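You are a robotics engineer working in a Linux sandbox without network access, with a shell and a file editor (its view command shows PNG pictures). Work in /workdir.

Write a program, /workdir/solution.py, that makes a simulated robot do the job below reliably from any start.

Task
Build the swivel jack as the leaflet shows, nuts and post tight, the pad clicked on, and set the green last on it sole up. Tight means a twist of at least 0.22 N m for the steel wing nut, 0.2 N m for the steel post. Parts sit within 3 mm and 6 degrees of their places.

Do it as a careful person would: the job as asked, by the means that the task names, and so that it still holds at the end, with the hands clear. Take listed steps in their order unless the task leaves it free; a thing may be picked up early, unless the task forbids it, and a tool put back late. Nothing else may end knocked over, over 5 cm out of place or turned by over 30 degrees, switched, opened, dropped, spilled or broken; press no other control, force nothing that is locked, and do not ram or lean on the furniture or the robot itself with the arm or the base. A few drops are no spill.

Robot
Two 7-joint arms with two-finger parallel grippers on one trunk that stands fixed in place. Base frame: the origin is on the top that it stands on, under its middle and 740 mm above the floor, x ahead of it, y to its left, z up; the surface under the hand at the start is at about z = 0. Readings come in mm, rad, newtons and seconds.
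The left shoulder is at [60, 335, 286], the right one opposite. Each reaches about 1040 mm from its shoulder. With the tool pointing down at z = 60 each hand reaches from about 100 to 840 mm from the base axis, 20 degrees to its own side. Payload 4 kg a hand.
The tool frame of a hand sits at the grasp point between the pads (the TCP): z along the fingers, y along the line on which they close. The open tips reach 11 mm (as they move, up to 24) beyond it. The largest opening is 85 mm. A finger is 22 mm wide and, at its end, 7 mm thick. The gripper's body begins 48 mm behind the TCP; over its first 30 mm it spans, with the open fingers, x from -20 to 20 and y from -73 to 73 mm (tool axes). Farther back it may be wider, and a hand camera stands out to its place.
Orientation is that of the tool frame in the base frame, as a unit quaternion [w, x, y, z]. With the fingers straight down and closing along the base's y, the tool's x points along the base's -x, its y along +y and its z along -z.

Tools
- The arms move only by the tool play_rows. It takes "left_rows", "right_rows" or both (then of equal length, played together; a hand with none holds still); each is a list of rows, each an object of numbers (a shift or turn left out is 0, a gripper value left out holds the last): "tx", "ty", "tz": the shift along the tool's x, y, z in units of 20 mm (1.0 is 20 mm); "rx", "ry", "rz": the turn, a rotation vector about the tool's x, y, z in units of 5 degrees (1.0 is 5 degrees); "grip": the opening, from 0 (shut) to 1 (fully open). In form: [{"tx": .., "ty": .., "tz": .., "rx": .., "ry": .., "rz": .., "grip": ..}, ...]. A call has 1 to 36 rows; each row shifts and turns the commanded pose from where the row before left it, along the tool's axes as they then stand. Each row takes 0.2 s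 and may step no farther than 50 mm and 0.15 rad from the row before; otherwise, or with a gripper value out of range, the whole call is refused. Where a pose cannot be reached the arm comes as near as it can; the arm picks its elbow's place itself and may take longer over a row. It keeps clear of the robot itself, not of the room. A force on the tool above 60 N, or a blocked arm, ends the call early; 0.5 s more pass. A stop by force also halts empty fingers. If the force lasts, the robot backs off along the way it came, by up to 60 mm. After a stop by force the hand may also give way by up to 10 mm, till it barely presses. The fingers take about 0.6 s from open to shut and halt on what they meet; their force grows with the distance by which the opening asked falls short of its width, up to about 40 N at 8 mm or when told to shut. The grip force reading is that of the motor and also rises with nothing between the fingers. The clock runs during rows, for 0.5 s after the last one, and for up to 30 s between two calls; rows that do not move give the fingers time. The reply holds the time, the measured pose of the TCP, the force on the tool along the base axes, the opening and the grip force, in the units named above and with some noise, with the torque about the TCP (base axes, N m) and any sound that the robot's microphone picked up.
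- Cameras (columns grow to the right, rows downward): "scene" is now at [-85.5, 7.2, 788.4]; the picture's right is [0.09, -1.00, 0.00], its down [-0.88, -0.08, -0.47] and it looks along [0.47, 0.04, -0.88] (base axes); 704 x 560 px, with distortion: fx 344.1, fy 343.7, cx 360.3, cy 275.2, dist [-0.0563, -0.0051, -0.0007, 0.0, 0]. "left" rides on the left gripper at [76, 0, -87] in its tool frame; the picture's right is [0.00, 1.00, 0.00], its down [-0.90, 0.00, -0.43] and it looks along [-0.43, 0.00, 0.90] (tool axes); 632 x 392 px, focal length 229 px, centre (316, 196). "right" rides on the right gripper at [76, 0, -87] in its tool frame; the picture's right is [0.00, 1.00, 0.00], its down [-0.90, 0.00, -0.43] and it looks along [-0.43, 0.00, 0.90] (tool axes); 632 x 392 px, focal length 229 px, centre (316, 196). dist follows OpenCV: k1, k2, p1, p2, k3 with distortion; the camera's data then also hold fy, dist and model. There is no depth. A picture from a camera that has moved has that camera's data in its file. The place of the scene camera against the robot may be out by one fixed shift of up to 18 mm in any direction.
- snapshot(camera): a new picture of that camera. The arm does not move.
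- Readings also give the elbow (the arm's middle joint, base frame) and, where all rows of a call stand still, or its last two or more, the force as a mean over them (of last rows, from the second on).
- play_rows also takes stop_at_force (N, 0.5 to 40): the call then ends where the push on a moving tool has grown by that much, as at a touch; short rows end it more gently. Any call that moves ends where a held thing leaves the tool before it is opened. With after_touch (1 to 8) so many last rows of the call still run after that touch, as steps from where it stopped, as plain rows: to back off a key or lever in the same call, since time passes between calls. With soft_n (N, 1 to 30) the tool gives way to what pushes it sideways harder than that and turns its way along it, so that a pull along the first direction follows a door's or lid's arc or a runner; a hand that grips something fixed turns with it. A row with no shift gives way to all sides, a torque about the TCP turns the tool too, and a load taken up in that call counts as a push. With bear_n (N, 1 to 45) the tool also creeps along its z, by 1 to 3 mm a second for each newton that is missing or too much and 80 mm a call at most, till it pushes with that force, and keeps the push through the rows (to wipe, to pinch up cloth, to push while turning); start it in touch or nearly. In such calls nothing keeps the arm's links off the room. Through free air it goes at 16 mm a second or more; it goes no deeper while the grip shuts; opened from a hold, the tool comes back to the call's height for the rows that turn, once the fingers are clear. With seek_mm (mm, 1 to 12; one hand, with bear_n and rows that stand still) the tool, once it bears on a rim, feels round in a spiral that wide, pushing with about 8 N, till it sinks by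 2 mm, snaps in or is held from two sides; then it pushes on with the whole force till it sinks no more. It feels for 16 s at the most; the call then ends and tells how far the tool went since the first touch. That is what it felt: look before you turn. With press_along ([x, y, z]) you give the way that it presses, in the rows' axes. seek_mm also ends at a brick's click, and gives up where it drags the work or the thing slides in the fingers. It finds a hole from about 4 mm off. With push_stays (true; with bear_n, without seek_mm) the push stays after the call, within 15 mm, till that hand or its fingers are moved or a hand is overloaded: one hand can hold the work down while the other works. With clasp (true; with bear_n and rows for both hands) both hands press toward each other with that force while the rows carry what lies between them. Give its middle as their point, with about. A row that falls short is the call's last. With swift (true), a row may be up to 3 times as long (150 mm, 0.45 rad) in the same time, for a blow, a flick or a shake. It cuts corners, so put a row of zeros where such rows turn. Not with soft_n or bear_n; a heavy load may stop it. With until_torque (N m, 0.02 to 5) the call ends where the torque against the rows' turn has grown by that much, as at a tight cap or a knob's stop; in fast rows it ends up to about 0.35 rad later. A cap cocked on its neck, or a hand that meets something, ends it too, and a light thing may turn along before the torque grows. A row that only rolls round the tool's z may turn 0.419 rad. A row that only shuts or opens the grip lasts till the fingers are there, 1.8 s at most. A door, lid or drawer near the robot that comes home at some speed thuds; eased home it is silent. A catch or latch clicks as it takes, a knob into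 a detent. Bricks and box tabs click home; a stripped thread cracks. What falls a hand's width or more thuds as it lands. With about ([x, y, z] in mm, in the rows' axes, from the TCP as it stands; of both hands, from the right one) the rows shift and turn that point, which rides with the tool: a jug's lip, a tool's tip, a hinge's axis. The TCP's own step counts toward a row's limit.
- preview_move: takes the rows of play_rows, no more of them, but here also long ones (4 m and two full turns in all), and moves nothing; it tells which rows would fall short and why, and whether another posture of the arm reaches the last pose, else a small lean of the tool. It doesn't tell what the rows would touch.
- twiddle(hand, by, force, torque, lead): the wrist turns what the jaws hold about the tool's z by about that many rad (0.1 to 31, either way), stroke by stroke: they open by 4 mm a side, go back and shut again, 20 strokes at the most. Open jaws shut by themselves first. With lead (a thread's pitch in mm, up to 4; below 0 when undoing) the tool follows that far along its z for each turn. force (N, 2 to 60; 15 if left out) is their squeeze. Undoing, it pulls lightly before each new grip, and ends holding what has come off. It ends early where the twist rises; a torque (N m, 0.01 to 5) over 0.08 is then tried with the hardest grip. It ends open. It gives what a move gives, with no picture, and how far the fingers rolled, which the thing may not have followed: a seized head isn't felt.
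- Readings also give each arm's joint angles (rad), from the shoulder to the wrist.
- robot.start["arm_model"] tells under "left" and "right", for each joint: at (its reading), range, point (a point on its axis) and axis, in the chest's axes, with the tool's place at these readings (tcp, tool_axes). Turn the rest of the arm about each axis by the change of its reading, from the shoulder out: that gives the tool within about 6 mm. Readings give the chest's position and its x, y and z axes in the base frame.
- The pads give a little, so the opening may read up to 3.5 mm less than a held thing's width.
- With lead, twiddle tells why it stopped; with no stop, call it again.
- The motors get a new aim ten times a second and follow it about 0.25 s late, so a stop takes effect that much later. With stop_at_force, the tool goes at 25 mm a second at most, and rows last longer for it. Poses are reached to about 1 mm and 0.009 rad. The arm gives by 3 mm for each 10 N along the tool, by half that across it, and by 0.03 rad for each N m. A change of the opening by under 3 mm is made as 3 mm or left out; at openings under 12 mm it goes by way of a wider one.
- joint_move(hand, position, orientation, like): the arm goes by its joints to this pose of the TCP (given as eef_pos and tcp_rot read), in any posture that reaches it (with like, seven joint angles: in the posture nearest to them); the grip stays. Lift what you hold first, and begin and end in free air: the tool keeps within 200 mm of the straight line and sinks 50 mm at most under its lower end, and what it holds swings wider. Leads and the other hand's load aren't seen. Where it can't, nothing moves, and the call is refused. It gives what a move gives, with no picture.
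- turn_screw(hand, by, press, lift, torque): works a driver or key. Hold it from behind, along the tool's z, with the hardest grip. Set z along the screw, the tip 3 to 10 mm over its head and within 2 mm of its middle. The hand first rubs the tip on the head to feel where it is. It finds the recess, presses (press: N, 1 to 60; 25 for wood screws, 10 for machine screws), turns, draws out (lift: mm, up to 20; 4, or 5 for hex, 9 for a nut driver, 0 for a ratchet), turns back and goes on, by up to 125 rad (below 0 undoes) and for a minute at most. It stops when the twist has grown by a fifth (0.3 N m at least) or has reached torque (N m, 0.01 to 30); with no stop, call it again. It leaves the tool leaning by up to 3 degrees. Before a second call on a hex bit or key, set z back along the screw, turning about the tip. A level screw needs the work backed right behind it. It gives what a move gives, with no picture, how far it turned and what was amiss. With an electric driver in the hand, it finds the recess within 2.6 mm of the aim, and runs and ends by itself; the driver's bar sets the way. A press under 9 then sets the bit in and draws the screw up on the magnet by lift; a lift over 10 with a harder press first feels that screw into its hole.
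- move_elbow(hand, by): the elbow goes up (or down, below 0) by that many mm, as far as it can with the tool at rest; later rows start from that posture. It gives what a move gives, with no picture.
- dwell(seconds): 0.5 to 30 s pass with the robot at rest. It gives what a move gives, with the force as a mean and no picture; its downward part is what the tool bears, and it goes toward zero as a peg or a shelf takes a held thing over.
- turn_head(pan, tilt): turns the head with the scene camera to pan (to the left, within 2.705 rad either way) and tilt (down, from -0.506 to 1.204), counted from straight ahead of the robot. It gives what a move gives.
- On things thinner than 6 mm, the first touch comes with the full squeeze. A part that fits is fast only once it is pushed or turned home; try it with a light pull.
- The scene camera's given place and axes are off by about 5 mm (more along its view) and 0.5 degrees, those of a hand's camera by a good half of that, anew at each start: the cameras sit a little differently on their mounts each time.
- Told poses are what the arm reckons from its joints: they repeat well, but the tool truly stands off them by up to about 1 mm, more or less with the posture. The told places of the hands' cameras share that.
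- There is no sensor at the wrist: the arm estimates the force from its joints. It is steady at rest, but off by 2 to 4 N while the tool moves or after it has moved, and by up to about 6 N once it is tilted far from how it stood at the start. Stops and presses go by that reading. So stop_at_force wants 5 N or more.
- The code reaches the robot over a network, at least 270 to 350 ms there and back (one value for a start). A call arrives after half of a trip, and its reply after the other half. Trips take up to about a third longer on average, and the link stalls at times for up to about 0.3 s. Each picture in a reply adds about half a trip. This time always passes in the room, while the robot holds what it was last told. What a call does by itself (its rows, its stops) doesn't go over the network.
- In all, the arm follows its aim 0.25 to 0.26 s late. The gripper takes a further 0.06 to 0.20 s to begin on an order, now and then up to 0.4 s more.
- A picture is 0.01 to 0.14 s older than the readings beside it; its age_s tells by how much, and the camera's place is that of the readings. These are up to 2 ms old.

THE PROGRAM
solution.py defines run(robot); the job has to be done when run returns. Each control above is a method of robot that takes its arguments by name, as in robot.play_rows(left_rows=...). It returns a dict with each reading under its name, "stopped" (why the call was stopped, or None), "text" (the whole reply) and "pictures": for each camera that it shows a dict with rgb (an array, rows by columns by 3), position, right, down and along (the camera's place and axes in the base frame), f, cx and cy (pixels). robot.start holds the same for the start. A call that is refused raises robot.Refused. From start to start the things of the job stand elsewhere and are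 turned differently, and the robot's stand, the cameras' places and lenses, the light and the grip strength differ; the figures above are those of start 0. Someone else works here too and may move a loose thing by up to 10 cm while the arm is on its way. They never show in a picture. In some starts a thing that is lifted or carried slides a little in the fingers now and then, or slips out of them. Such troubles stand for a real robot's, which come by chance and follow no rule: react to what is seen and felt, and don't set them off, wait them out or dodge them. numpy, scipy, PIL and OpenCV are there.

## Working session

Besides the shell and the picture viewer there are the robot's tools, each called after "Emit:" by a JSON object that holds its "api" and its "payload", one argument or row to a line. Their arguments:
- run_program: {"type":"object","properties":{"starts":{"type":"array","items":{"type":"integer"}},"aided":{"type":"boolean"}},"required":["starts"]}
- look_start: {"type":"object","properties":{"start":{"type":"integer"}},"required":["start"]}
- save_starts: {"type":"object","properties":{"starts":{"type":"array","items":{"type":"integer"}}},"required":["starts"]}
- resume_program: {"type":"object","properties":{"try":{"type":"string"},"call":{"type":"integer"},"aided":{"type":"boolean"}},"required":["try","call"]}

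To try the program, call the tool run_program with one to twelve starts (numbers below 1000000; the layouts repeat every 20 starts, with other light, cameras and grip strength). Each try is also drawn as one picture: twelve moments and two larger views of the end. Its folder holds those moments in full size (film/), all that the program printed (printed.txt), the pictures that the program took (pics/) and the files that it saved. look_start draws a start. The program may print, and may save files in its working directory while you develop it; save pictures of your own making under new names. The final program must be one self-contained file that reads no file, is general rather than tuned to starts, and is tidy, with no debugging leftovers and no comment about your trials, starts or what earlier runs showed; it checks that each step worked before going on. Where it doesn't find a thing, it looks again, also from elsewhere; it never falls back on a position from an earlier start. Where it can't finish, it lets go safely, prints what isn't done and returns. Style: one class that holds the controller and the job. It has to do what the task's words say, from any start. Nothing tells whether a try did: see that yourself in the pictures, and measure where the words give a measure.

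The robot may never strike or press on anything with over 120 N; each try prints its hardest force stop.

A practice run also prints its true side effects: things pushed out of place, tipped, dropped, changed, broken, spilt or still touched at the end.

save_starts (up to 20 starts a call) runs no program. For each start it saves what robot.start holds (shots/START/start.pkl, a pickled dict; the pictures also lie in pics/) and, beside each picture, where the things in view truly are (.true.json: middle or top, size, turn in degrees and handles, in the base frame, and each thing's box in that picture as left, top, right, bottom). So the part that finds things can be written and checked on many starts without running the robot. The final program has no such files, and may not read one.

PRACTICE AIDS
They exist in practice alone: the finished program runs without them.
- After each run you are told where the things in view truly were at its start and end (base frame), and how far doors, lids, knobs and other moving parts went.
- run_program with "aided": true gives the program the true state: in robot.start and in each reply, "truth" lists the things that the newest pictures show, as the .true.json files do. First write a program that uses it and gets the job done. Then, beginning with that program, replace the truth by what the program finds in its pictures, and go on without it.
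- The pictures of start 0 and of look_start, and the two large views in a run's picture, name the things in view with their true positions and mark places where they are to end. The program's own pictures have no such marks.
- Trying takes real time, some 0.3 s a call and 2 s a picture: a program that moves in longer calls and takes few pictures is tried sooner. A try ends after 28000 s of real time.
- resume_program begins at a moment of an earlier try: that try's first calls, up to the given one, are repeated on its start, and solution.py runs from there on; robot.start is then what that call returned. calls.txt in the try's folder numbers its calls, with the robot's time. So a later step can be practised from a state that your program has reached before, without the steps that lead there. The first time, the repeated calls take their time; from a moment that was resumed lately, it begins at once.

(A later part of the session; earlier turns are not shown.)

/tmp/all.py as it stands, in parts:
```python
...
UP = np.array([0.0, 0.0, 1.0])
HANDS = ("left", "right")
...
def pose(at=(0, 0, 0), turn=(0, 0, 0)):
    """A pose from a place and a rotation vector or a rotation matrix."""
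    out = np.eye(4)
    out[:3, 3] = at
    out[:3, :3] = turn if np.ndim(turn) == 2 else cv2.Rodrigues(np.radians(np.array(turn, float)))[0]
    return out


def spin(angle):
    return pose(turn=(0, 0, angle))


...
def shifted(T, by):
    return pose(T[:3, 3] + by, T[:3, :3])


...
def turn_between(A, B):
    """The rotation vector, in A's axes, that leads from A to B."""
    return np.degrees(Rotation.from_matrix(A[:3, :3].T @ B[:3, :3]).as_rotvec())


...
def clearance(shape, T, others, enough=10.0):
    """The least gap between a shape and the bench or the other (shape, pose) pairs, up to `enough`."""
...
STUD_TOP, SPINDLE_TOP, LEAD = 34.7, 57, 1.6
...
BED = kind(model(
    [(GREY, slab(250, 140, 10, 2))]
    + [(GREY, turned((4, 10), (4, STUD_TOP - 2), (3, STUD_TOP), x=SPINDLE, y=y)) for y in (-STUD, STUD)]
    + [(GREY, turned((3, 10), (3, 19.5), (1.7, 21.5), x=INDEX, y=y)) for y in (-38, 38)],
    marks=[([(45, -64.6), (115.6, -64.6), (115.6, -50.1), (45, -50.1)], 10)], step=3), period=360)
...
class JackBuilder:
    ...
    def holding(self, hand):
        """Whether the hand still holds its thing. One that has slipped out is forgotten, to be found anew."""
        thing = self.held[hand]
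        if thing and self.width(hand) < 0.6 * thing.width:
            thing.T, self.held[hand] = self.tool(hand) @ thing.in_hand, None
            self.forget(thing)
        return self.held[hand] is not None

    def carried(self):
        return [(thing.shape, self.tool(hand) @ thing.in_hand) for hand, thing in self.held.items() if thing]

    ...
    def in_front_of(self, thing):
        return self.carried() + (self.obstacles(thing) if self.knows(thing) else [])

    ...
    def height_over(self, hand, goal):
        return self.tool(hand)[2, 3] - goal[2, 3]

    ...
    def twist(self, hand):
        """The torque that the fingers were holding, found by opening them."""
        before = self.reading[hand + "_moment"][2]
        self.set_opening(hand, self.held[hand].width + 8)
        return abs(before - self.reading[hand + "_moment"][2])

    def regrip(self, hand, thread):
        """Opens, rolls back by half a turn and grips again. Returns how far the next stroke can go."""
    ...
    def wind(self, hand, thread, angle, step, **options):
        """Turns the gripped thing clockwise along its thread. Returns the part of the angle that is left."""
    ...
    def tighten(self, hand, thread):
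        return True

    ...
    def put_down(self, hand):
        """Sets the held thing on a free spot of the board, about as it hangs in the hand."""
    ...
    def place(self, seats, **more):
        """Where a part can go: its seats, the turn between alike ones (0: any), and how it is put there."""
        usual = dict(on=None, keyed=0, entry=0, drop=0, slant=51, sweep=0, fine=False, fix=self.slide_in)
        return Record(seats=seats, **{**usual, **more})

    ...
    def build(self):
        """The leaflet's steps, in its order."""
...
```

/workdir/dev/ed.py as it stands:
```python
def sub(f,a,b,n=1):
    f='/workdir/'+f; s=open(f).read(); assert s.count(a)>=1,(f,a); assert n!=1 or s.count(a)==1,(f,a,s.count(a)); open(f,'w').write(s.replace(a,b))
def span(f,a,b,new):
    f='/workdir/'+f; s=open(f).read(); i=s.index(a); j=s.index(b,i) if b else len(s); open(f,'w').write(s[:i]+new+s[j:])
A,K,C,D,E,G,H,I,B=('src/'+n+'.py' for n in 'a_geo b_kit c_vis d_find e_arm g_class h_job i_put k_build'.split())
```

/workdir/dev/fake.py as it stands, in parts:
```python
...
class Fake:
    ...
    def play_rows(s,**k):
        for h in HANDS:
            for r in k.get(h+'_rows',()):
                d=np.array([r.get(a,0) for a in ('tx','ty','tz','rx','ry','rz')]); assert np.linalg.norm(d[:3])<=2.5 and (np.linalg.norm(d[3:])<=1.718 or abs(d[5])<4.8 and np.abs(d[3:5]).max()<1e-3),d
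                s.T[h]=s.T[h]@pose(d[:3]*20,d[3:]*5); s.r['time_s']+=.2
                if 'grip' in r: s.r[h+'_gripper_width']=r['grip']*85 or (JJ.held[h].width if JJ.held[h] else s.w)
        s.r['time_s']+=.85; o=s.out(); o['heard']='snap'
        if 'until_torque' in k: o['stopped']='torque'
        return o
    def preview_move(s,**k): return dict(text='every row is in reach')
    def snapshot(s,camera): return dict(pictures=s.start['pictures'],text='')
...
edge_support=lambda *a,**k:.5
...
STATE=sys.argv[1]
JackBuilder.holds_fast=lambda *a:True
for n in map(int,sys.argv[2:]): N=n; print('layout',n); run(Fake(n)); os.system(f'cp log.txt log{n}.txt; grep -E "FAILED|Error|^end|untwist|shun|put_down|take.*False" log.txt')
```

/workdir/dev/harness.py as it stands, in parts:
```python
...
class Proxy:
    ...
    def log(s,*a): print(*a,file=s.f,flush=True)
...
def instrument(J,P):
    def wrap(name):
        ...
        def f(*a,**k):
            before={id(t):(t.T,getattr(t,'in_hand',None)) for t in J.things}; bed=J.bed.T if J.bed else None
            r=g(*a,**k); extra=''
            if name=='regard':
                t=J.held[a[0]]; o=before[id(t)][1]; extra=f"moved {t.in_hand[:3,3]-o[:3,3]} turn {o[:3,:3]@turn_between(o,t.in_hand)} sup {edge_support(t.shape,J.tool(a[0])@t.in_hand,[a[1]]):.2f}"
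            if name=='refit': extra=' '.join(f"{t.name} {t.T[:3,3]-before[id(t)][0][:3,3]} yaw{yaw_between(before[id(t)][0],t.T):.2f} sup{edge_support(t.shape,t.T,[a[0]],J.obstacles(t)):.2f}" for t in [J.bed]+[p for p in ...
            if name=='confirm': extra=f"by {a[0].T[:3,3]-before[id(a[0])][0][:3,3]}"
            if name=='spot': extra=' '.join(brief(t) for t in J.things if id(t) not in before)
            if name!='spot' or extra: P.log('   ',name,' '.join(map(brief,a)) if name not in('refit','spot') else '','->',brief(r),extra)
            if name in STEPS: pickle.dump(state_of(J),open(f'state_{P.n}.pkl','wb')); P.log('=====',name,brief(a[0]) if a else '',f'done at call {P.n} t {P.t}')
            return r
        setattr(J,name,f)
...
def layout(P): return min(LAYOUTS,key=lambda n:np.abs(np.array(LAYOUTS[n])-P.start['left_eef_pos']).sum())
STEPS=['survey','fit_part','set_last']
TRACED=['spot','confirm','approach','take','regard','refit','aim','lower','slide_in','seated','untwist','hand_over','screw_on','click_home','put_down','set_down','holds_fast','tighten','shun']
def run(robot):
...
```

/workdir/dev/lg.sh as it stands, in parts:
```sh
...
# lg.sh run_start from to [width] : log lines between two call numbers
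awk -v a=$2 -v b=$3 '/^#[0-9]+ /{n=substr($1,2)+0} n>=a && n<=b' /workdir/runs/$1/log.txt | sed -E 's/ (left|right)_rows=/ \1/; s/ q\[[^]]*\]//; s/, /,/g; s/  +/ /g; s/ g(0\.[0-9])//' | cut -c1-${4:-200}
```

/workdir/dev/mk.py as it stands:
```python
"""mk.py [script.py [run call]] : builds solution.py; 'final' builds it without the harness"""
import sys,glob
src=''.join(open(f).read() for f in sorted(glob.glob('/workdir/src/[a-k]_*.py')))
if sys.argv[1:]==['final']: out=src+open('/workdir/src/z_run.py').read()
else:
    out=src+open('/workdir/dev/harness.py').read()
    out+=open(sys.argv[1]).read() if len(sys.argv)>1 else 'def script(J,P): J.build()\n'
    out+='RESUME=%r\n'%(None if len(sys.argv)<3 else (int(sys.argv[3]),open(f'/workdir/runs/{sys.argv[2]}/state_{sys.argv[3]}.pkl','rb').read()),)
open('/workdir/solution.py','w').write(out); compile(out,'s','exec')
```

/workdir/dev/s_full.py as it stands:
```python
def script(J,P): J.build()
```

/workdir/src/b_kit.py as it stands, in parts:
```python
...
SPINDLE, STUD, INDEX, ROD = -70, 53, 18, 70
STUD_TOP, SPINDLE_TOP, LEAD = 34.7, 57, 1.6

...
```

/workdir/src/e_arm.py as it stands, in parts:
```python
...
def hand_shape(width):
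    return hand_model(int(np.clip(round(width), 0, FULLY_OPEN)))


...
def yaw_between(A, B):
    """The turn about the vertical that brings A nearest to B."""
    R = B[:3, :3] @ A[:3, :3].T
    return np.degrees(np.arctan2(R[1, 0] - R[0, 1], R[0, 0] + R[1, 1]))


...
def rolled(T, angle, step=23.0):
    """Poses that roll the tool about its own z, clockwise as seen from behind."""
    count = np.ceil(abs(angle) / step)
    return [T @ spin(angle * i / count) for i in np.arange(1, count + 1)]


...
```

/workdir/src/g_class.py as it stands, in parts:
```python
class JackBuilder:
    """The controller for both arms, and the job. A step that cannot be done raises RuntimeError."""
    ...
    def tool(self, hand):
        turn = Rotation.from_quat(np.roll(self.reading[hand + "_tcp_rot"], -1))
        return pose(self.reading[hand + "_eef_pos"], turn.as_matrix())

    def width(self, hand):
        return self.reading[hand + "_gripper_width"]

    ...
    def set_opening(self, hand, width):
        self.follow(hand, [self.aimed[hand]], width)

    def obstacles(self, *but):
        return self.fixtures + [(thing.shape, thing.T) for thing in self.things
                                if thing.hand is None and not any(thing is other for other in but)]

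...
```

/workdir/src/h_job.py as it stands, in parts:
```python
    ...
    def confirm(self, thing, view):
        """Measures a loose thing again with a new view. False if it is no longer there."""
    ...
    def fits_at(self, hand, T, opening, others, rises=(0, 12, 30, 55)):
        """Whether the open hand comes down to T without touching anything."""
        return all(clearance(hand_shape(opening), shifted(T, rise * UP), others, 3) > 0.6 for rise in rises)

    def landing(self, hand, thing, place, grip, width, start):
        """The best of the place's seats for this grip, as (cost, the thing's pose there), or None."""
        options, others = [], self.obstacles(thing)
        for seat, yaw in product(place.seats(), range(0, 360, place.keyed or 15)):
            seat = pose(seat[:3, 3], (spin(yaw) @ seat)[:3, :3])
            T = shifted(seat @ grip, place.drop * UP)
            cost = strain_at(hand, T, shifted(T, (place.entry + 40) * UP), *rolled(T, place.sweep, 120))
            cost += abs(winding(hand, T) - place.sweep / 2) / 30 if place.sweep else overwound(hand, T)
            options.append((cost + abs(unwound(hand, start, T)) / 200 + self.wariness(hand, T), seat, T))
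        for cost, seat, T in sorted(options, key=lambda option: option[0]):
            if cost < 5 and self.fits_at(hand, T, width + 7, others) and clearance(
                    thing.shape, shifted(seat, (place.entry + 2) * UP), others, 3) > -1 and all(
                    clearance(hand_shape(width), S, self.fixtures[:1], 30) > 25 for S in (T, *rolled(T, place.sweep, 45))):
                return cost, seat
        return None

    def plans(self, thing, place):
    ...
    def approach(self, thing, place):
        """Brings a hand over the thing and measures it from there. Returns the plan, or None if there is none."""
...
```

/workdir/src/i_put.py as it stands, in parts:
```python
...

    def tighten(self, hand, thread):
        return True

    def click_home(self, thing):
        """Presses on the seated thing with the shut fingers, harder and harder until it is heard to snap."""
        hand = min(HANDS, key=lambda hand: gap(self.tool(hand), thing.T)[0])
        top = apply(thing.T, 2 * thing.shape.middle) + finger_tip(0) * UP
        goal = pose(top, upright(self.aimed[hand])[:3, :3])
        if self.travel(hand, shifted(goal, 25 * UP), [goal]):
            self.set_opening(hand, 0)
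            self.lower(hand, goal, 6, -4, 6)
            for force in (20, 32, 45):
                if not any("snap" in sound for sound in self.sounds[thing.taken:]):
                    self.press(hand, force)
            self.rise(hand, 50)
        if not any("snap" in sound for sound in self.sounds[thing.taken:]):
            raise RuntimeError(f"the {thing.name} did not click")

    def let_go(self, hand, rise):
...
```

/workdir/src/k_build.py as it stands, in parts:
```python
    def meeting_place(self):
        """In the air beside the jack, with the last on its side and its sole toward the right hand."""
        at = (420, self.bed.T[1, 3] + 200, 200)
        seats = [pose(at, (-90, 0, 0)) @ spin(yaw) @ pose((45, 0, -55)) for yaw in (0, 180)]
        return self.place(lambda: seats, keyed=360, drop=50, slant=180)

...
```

```bash
cd /workdir; cat > /tmp/e2.py <<'E'
exec(open('/workdir/dev/ed.py').read())
sub(I,'''    def tighten(self, hand, thread):
        return True
''','''    def tighten(self, hand, thread):
        """Runs the thing down its thread in half turns, slowly at the end, until it withstands the twist."""
        thing, left = self.held[hand], 0
        for _ in range(40):
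            if left < 10:
                left = self.regrip(hand, thread)
            else:
                self.set_opening(hand, 0)
            if abs(self.width(hand) - thing.width) > 4:
                break
            close = thread.at[2] < thread.lowest + 3
            left = self.wind(hand, thread, left, 5 if close else 23, until_torque=0.4 if close else 0.7)
            if close or left > 10:
                left -= 4 - self.wind(hand, thread, 4, 2)
                if self.twist(hand) > TIGHT:
                    return True
        raise RuntimeError(f"the {thing.name} could not be tightened")
''')
sub(K,"STUD_TOP, SPINDLE_TOP, LEAD = 34.7, 57, 1.6","STUD_TOP, SPINDLE_TOP, LEAD, TIGHT = 34.7, 57, 1.6, 0.28")
span(B,"        at = (420,","        return self.place(lambda: seats, keyed=360, drop=50",'''        seats = [pose((450, y, 300), (-90, 0, 0)) @ spin(yaw) @ pose((45, 0, -55)) for y in (90, 20, 160) for yaw in (0, 180)]
''')
sub(B,"In the air beside the jack","In the air between the arms")
sub('dev/harness.py',"""            if name=='regard':
                t=J.held[a[0]]; o=before[id(t)][1]; extra=f"moved {t.in_hand[:3,3]-o[:3,3]} turn {o[:3,:3]@turn_between(o,t.in_hand)} sup {edge_support(t.shape,J.tool(a[0])@t.in_hand,[a[1]]):.2f}\"""",
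"""            if name=='regard':
                t=J.held[a[0]]; o=t.in_hand; P.log(f"    regard {t.name} moved {r[:3,3]-o[:3,3]} turn {o[:3,:3]@turn_between(o,r)} sup {edge_support(t.shape,J.tool(a[0])@r,[a[1]]):.2f}"); return r
            if name=='refit_bed': P.log(f"    refit_bed {(J.bed.T-bed)[:3,3]} yaw{yaw_between(bed,J.bed.T):.2f} sup{edge_support(BED,J.bed.T,[a[0]],J.obstacles(J.bed)+J.carried()):.2f} {r}"); return r
            if name=='pinpoint': P.log(f"    pinpoint moved {(r[0]-a[2])[:3,3]} share(tool) {J.tool(a[0])[:3,:3].T@r[1]} sup{edge_support(a[1],r[0],[a[3]],a[4]()):.2f}"); return r
            if name=='lower': P.log(f"    lower h={J.height_over(a[0],a[1]):.1f} of {a[2]} off(tool) {(J.tool(a[0])[:3,:3].T@(J.tool(a[0])-a[1])[:3,3])[:2]}"); return r
            if name=='refit':
                if a[1] is not J.bed: P.log(f"    refit {a[1].name} {(a[1].T-J.bed.T@ob)[:3,3]} sup{edge_support(a[1].shape,a[1].T,[a[0]],J.in_front_of(a[1])):.2f}")
                return r""")
sub('dev/harness.py',"            r=g(*a,**k); extra=''","            ob=getattr(a[1],'on_bed',None) if name=='refit' else None\n            r=g(*a,**k); extra=''")
span('dev/harness.py',"            if name=='refit': extra=","            if name=='confirm'","")
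sub('dev/harness.py',"'holds_fast','tighten','shun']","'holds_fast','tighten','shun','refit_bed','pinpoint','twist','find_bed_again']")
sub('dev/harness.py',"'aim','lower','slide_in'","'lower','slide_in'")
sub('dev/fake.py',"JackBuilder.holds_fast=lambda *a:True","JackBuilder.holds_fast=lambda *a:True; JackBuilder.twist=lambda *a:.4; JackBuilder.raise_elbow=lambda *a:False")
sub('dev/fake.py',"        if 'until_torque' in k: o['stopped']='torque'\n","")
E
python3 /tmp/e2.py; python3 dev/mk.py dev/s_full.py; time python3 dev/fake.py /tmp/state_N.pkl 1 2 3 4 2>&1 | cut -c1-200
```

```text
    raise RuntimeError(f"the {name} could not be picked up")
RuntimeError: the index block could not be picked up
end 0 cpu 44.394806379
    raise RuntimeError(f"the {name} could not be picked up")
RuntimeError: the index block could not be picked up
end 0 cpu 85.443946874
    raise RuntimeError(f"the {name} could not be picked up")
RuntimeError: the spindle foot could not be picked up
end 17 cpu 137.97442776
    raise RuntimeError(f"the {name} could not be picked up")
RuntimeError: the index block could not be picked up
end 0 cpu 187.466020504
layout 1
missing ['saddle', 'pad']
adding index block
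adding index block
adding index block
adding index block
adding index block
adding index block
adding index block
r/solution.py", line 1642, in fit_part
    thing, plan = self.fetch(name, place, near)
                  ~~~~~~~~~~^^^^^^^^^^^^^^^^^^^
  File "/workdir/solution.py", line 1636, in fetch
    raise RuntimeError(f"the {name} could not be picked up")
RuntimeError: the index block could not be picked up

layout 2
missing ['brass pin', 'sleeve']
adding index block
adding index block
adding index block
adding index block
adding index block
adding index block
adding index block
r/solution.py", line 1642, in fit_part
    thing, plan = self.fetch(name, place, near)
                  ~~~~~~~~~~^^^^^^^^^^^^^^^^^^^
  File "/workdir/solution.py", line 1636, in fetch
    raise RuntimeError(f"the {name} could not be picked up")
RuntimeError: the index block could not be picked up

layout 3
missing ['saddle']
adding index block
adding spindle foot
adding spindle foot
adding spindle foot
adding spindle foot
adding spindle foot
adding spindle foot
adding spindle foot
/solution.py", line 1642, in fit_part
    thing, plan = self.fetch(name, place, near)
                  ~~~~~~~~~~^^^^^^^^^^^^^^^^^^^
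  File "/workdir/solution.py", line 1636, in fetch
    raise RuntimeError(f"the {name} could not be picked up")
RuntimeError: the spindle foot could not be picked up

layout 4
missing ['sleeve']
adding index block
adding index block
adding index block
adding index block
adding index block
adding index block
adding index block
r/solution.py", line 1642, in fit_part
    thing, plan = self.fetch(name, place, near)
                  ~~~~~~~~~~^^^^^^^^^^^^^^^^^^^
  File "/workdir/solution.py", line 1636, in fetch
    raise RuntimeError(f"the {name} could not be picked up")
RuntimeError: the index block could not be picked up

real	3m11.319s
user	3m7.458s
sys	0m0.146s
```

```bash
cd /workdir; cat > /tmp/e3.py <<'E'
exec(open('/workdir/dev/ed.py').read())
sub(H,'''            if cost < 5 and self.fits_at(hand, T, width + 7, others) and clearance(
                    thing.shape, shifted(seat, (place.entry + 2) * UP), others, 3) > -1 and all(
                    clearance(hand_shape(width), S, self.fixtures[:1], 30) > 25 for S in (T, *rolled(T, place.sweep, 45))):
                return cost, seat
''','''            if cost < 5 and self.fits_at(hand, T, width + 7, others) and clearance(
                    thing.shape, shifted(seat, (place.entry + 2) * UP), others, 3) > -1 and all(
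                    clearance(hand_shape(width), shifted(S, 30 * UP), self.fixtures[:1], 30) > 25
                    for S in (T, *rolled(T, place.sweep, 45))):
                return cost, seat
''')
E
python3 /tmp/e3.py; python3 dev/mk.py dev/s_full.py; (timeout 280 python3 dev/fake.py /tmp/state_N.pkl 1 2 3 4 2>&1 | cut -c1-200) 
```

```text
end 408 cpu 30.29969716
end 422 cpu 52.483451542
end 436 cpu 83.339614574
end 441 cpu 134.342574914
layout 1
missing ['saddle', 'pad']
adding saddle
adding pad
layout 2
missing ['brass pin', 'sleeve']
adding brass pin
adding sleeve
layout 3
missing ['saddle']
adding saddle
layout 4
missing ['sleeve']
adding sleeve
```

```bash
cd /workdir; cat > dev/s_exp.py <<'E'

def script(J,P):
    n=layout(P); P.log('layout',n); count=[0]
    def tr(h,txt,name):
        o=P.r.snapshot(camera=h); P.n+=1; P.rec.append('x')
        c=[t for t in o.get('truth',[]) if name in t['name']]
        if c: t=min(c,key=lambda t:np.linalg.norm(np.array(t['centre'])-J.tool(h)[:3,3])); P.log('   TRUE',txt,{k:v for k,v in t.items() if k not in('box','size','name')})
    real=J.tighten; regrip=J.regrip
    def series(h,thread,steps,by):
        out=[]
        for i in range(steps):
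            a=J.tool(h); J.wind(h,thread,by,by/2); out.append((round(J.reading[h+'_moment'][2],2),round(J.width(h),1)))
            if abs(out[-1][0])>.9 or J.width(h)<J.held[h].width-2: break
        P.log('   SERIES',by,out)
    def tighten(h,thread):
        t=J.held[h]; count[0]+=1; tr(h,'engaged',t.name); t0=J.reading['time_s']; n0=P.n
        try: real(h,thread)
        except RuntimeError as e: P.log('FAILED',e)
        P.log('   height est',thread.at[2]-thread.lowest-.5,'time',J.reading['time_s']-t0); tr(h,'tight',t.name)
        if (n,count[0]) in ((0,1),(0,3),(6,2),(6,3)):
            J.regrip(h,thread); series(h,thread,10,4); P.log('   twist',J.twist(h)); tr(h,'over',t.name)
        return True
    J.tighten=tighten
    fp=J.fit_part
    def fit_part(name,place):
        try: return fp(name,place)
        except RuntimeError as e:
            P.log('FAILED',e)
            for h in HANDS:
                if J.holding(h): J.put_down(h)
            if name not in ('washer','wing nut','index pin','spacer'): raise
    J.fit_part=fit_part
    J.build()
E
python3 dev/mk.py dev/s_exp.py
```

```text
(no output)
```

Emit:
{"api": "run_program", "payload": {
  "starts": [0,6,1,5],
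  "aided": true
}}

```text
start 0: the program ran to its end; ended at 1205 s after 629 calls; force stops 0; side effects: none; picture: runs/014_start0/film.png
truly, at the start (base frame, mm): spindle foot middle [253.0, 258.0, 40.0], turned -90.0 degrees; steel washer middle [223.0, 435.0, 22.0], turned -90.0 degrees; steel washer middle [273.0, 435.0, 22.0], turned -90.0 degrees; index block middle [284.0, 389.0, 25.0], turned 85.0 degrees; brass bearing ring middle [174.0, -301.0, 16.0], turned -48.0 degrees; swivel arm middle [398.0, 169.0, 63.0], turned 105.0 degrees; black collar middle [276.0, -253.0, 16.0], turned 170.0 degrees; brass last pin middle [438.0, -127.0, 33.0], turned -90.0 degrees; red index pin middle [484.0, -180.0, 26.0], turned 165.0 degrees; long toe sleeve middle [491.0, -234.0, 29.0], turned 31.0 degrees; yellow spacer middle [233.0, -118.0, 17.0], turned -162.0 degrees; yellow spacer middle [334.0, -100.0, 17.0], turned -7.0 degrees; toe saddle middle [447.0, -74.0, 23.0], turned -14.0 degrees; green last middle [441.0, 410.0, 66.0], turned 121.0 degrees; steel wing nut middle [184.0, -101.0, 21.0], turned 176.0 degrees; steel wing nut middle [342.0, -334.0, 21.0], turned -126.0 degrees
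truly, at the end (base frame, mm): spindle foot middle [251.0, 132.0, 52.0], turned -90.0 degrees; steel washer middle [198.0, 133.0, 36.0], turned -90.0 degrees; steel washer middle [305.0, 132.0, 36.0], turned -91.0 degrees; index block middle [251.0, 45.0, 37.0], turned 90.0 degrees; brass bearing ring middle [251.0, 133.0, 46.0], turned -47.0 degrees; swivel arm middle [251.0, 65.0, 101.0], turned -91.0 degrees; black collar middle [251.0, 132.0, 68.0], turned 165.0 degrees; brass last pin middle [251.0, 132.0, 107.0], turned -90.0 degrees; red index pin middle [250.0, 45.0, 60.0], turned 165.0 degrees; long toe sleeve middle [250.0, -7.0, 93.0], turned 36.0 degrees; yellow spacer middle [250.0, -7.0, 137.0], turned -163.0 degrees; yellow spacer middle [250.0, -7.0, 127.0], turned -7.0 degrees; toe saddle middle [250.0, -7.0, 153.0], turned -15.0 degrees; green last middle [442.0, 410.0, 66.0], turned 121.0 degrees; steel wing nut middle [305.0, 133.0, 48.0], turned 122.0 degrees; steel wing nut middle [199.0, 133.0, 48.0], turned -131.0 degrees
e)))
    ~~~~~~~~~~~~~~~^^^^^^^^^^^^^^^^^^^^^^^^^^^^^^^^^^^^^^^^^^^^^^^^^^^^^^^^^^^^^^^^^^^^^^
  File "solution.py", line 1770, in f
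    r=g(*a,**k); extra=''
  File "solution.py", line 1501, in click_home
    raise RuntimeError(f"the {thing.name} did not click")
RuntimeError: the pad did not click

start 6: the program ran to its end; ended at 1114 s after 644 calls; force stops 0; side effects: none; picture: runs/014_start6/film.png
truly, at the start (base frame, mm): spindle foot middle [303.0, 308.0, 40.0], turned -90.0 degrees; steel washer middle [273.0, 485.0, 22.0], turned -90.0 degrees; steel washer middle [323.0, 485.0, 22.0], turned -90.0 degrees; index block middle [452.0, 281.0, 25.0], turned -102.0 degrees; brass bearing ring middle [119.0, -194.0, 4.0], turned 24.0 degrees; swivel arm middle [428.0, 133.0, 63.0], turned -99.0 degrees; black collar middle [334.0, -95.0, 16.0], turned 118.0 degrees; brass last pin middle [488.0, -77.0, 33.0], turned -90.0 degrees; red index pin middle [461.0, -268.0, 21.0], turned 82.0 degrees; long toe sleeve middle [419.0, -166.0, 41.0], turned -69.0 degrees; yellow spacer middle [273.0, -94.0, 17.0], turned 101.0 degrees; yellow spacer middle [107.0, 37.0, 5.0], turned 67.0 degrees; toe saddle middle [436.0, -87.0, 23.0], turned -27.0 degrees; green last middle [518.0, 468.0, 66.0], turned 81.0 degrees; steel wing nut middle [200.0, 21.0, 9.0], turned -45.0 degrees; steel wing nut middle [339.0, -274.0, 21.0], turned -58.0 degrees
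truly, at the end (base frame, mm): spindle foot middle [301.0, 182.0, 52.0], turned -90.0 degrees; steel washer middle [354.0, 182.0, 36.0], turned -83.0 degrees; steel washer middle [248.0, 182.0, 36.0], turned -103.0 degrees; index block middle [301.0, 94.0, 37.0], turned -90.0 degrees; swivel arm middle [301.0, 114.0, 101.0], turned -91.0 degrees; black collar middle [301.0, 182.0, 68.0], turned 119.0 degrees; brass last pin middle [301.0, 182.0, 107.0], turned -107.0 degrees; red index pin middle [300.0, 94.0, 60.0], turned 62.0 degrees; long toe sleeve middle [300.0, 41.0, 93.0], turned -69.0 degrees; yellow spacer middle [300.0, 41.0, 127.0], turned 66.0 degrees; toe saddle middle [300.0, 41.0, 153.0], turned -27.0 degrees; green last middle [519.0, 468.0, 66.0], turned 81.0 degrees; steel wing nut middle [200.0, 21.0, 9.0], turned -45.0 degrees; steel wing nut middle [161.0, 272.0, 7.0], turned 148.0 degrees; steel post middle [301.0, 182.0, 86.0], turned 86.0 degrees; rubber toe pad middle [500.0, 21.0, 18.0], turned 37.0 degrees
ing, plan = self.fetch(name, place, near)
                  ~~~~~~~~~~^^^^^^^^^^^^^^^^^^^
  File "solution.py", line 1625, in fetch
    thing = self.loose(name, near)
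  File "solution.py", line 1083, in loose
    raise RuntimeError(f"the {name} was not found")
RuntimeError: the saddle was not found

start 1: the program ran to its end; ended at 1661 s after 847 calls; force stops 0; side effects: none; picture: runs/014_start1/film.png
truly, at the start (base frame, mm): spindle foot middle [253.0, 408.0, 40.0], turned -90.0 degrees; steel washer middle [223.0, 585.0, 22.0], turned -90.0 degrees; steel washer middle [273.0, 585.0, 22.0], turned -90.0 degrees; index block middle [191.0, 535.0, 25.0], turned 109.0 degrees; brass bearing ring middle [189.0, -191.0, 16.0], turned 155.0 degrees; swivel arm middle [415.0, 213.0, 63.0], turned 93.0 degrees; black collar middle [171.0, -39.0, 16.0], turned -178.0 degrees; brass last pin middle [438.0, 23.0, 33.0], turned -90.0 degrees; red index pin middle [384.0, -153.0, 21.0], turned 61.0 degrees; long toe sleeve middle [404.0, -23.0, 41.0], turned 28.0 degrees; yellow spacer middle [253.0, -52.0, 17.0], turned -32.0 degrees; yellow spacer middle [20.0, 110.0, 5.0], turned -37.0 degrees; toe saddle middle [416.0, -83.0, 23.0], turned 39.0 degrees; green last middle [469.0, 516.0, 66.0], turned -14.0 degrees; steel wing nut middle [288.0, -167.0, 21.0], turned 27.0 degrees; steel wing nut middle [309.0, -3.0, 21.0], turned -1.0 degrees
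truly, at the end (base frame, mm): spindle foot middle [251.0, 283.0, 52.0], turned -90.0 degrees; steel washer middle [198.0, 283.0, 36.0], turned -89.0 degrees; steel washer middle [304.0, 283.0, 36.0], turned -93.0 degrees; index block middle [251.0, 195.0, 37.0], turned 90.0 degrees; swivel arm middle [269.0, 218.0, 101.0], turned -75.0 degrees; black collar middle [251.0, 283.0, 68.0], turned -166.0 degrees; brass last pin middle [251.0, 284.0, 107.0], turned -118.0 degrees; red index pin middle [250.0, 194.0, 59.0], turned -124.0 degrees; long toe sleeve middle [256.0, 149.0, 53.0], turned 31.0 degrees; yellow spacer middle [254.0, 147.0, 87.0], turned -30.0 degrees; toe saddle middle [252.0, 143.0, 113.0], turned 55.0 degrees; green last middle [469.0, 517.0, 66.0], turned -14.0 degrees; steel wing nut middle [304.0, 283.0, 55.0], turned 60.0 degrees; steel wing nut middle [198.0, 283.0, 48.0], turned -136.0 degrees; steel post middle [251.0, 283.0, 86.0], turned 160.0 degrees; rubber toe pad middle [436.0, -143.0, 18.0], turned -174.0 degrees
ing, plan = self.fetch(name, place, near)
                  ~~~~~~~~~~^^^^^^^^^^^^^^^^^^^
  File "solution.py", line 1625, in fetch
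    thing = self.loose(name, near)
  File "solution.py", line 1083, in loose
    raise RuntimeError(f"the {name} was not found")
RuntimeError: the saddle was not found

start 5: the program ran to its end; ended at 1312 s after 821 calls; force stops 0; side effects: none; picture: runs/014_start5/film.png
truly, at the start (base frame, mm): spindle foot middle [253.0, 358.0, 40.0], turned -90.0 degrees; steel washer middle [273.0, 535.0, 22.0], turned -90.0 degrees; index block middle [202.0, 483.0, 25.0], turned -77.0 degrees; brass bearing ring middle [223.0, -224.0, 16.0], turned -76.0 degrees; swivel arm middle [412.0, 219.0, 63.0], turned -71.0 degrees; black collar middle [128.0, -82.0, 4.0], turned -153.0 degrees; brass last pin middle [438.0, -27.0, 33.0], turned -90.0 degrees; red index pin middle [395.0, 27.0, 21.0], turned 122.0 degrees; long toe sleeve middle [407.0, 80.0, 41.0], turned -92.0 degrees; yellow spacer middle [292.0, -224.0, 17.0], turned -34.0 degrees; yellow spacer middle [251.0, -4.0, 17.0], turned 40.0 degrees; toe saddle middle [441.0, -272.0, 16.0], turned -171.0 degrees; green last middle [406.0, 499.0, 66.0], turned 100.0 degrees; steel wing nut middle [132.0, 22.0, 9.0], turned 178.0 degrees; steel wing nut middle [206.0, -60.0, 21.0], turned 149.0 degrees; steel post middle [117.0, 73.0, 14.0], turned 159.0 degrees
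truly, at the end (base frame, mm): spindle foot middle [251.0, 233.0, 52.0], turned -90.0 degrees; steel washer middle [198.0, 233.0, 36.0], turned -110.0 degrees; steel washer middle [153.0, 213.0, 2.0], turned -87.0 degrees; index block middle [251.0, 145.0, 37.0], turned -90.0 degrees; swivel arm middle [251.0, 166.0, 101.0], turned -90.0 degrees; black collar middle [251.0, 233.0, 68.0], turned -155.0 degrees; brass last pin middle [251.0, 233.0, 107.0], turned -90.0 degrees; red index pin middle [251.0, 145.0, 60.0], turned -95.0 degrees; long toe sleeve middle [251.0, 93.0, 93.0], turned -92.0 degrees; yellow spacer middle [251.0, 94.0, 127.0], turned -34.0 degrees; yellow spacer middle [252.0, 94.0, 137.0], turned 36.0 degrees; toe saddle middle [252.0, 94.0, 153.0], turned -166.0 degrees; green last middle [406.0, 499.0, 66.0], turned 100.0 degrees; steel wing nut middle [132.0, 22.0, 9.0], turned 178.0 degrees; steel wing nut middle [304.0, 233.0, 48.0], turned 60.0 degrees; steel post middle [251.0, 233.0, 86.0], turned -151.0 degrees
e)))
    ~~~~~~~~~~~~~~~^^^^^^^^^^^^^^^^^^^^^^^^^^^^^^^^^^^^^^^^^^^^^^^^^^^^^^^^^^^^^^^^^^^^^^
  File "solution.py", line 1770, in f
    r=g(*a,**k); extra=''
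  File "solution.py", line 1501, in click_home
    raise RuntimeError(f"the {thing.name} did not click")
RuntimeError: the pad did not click
```

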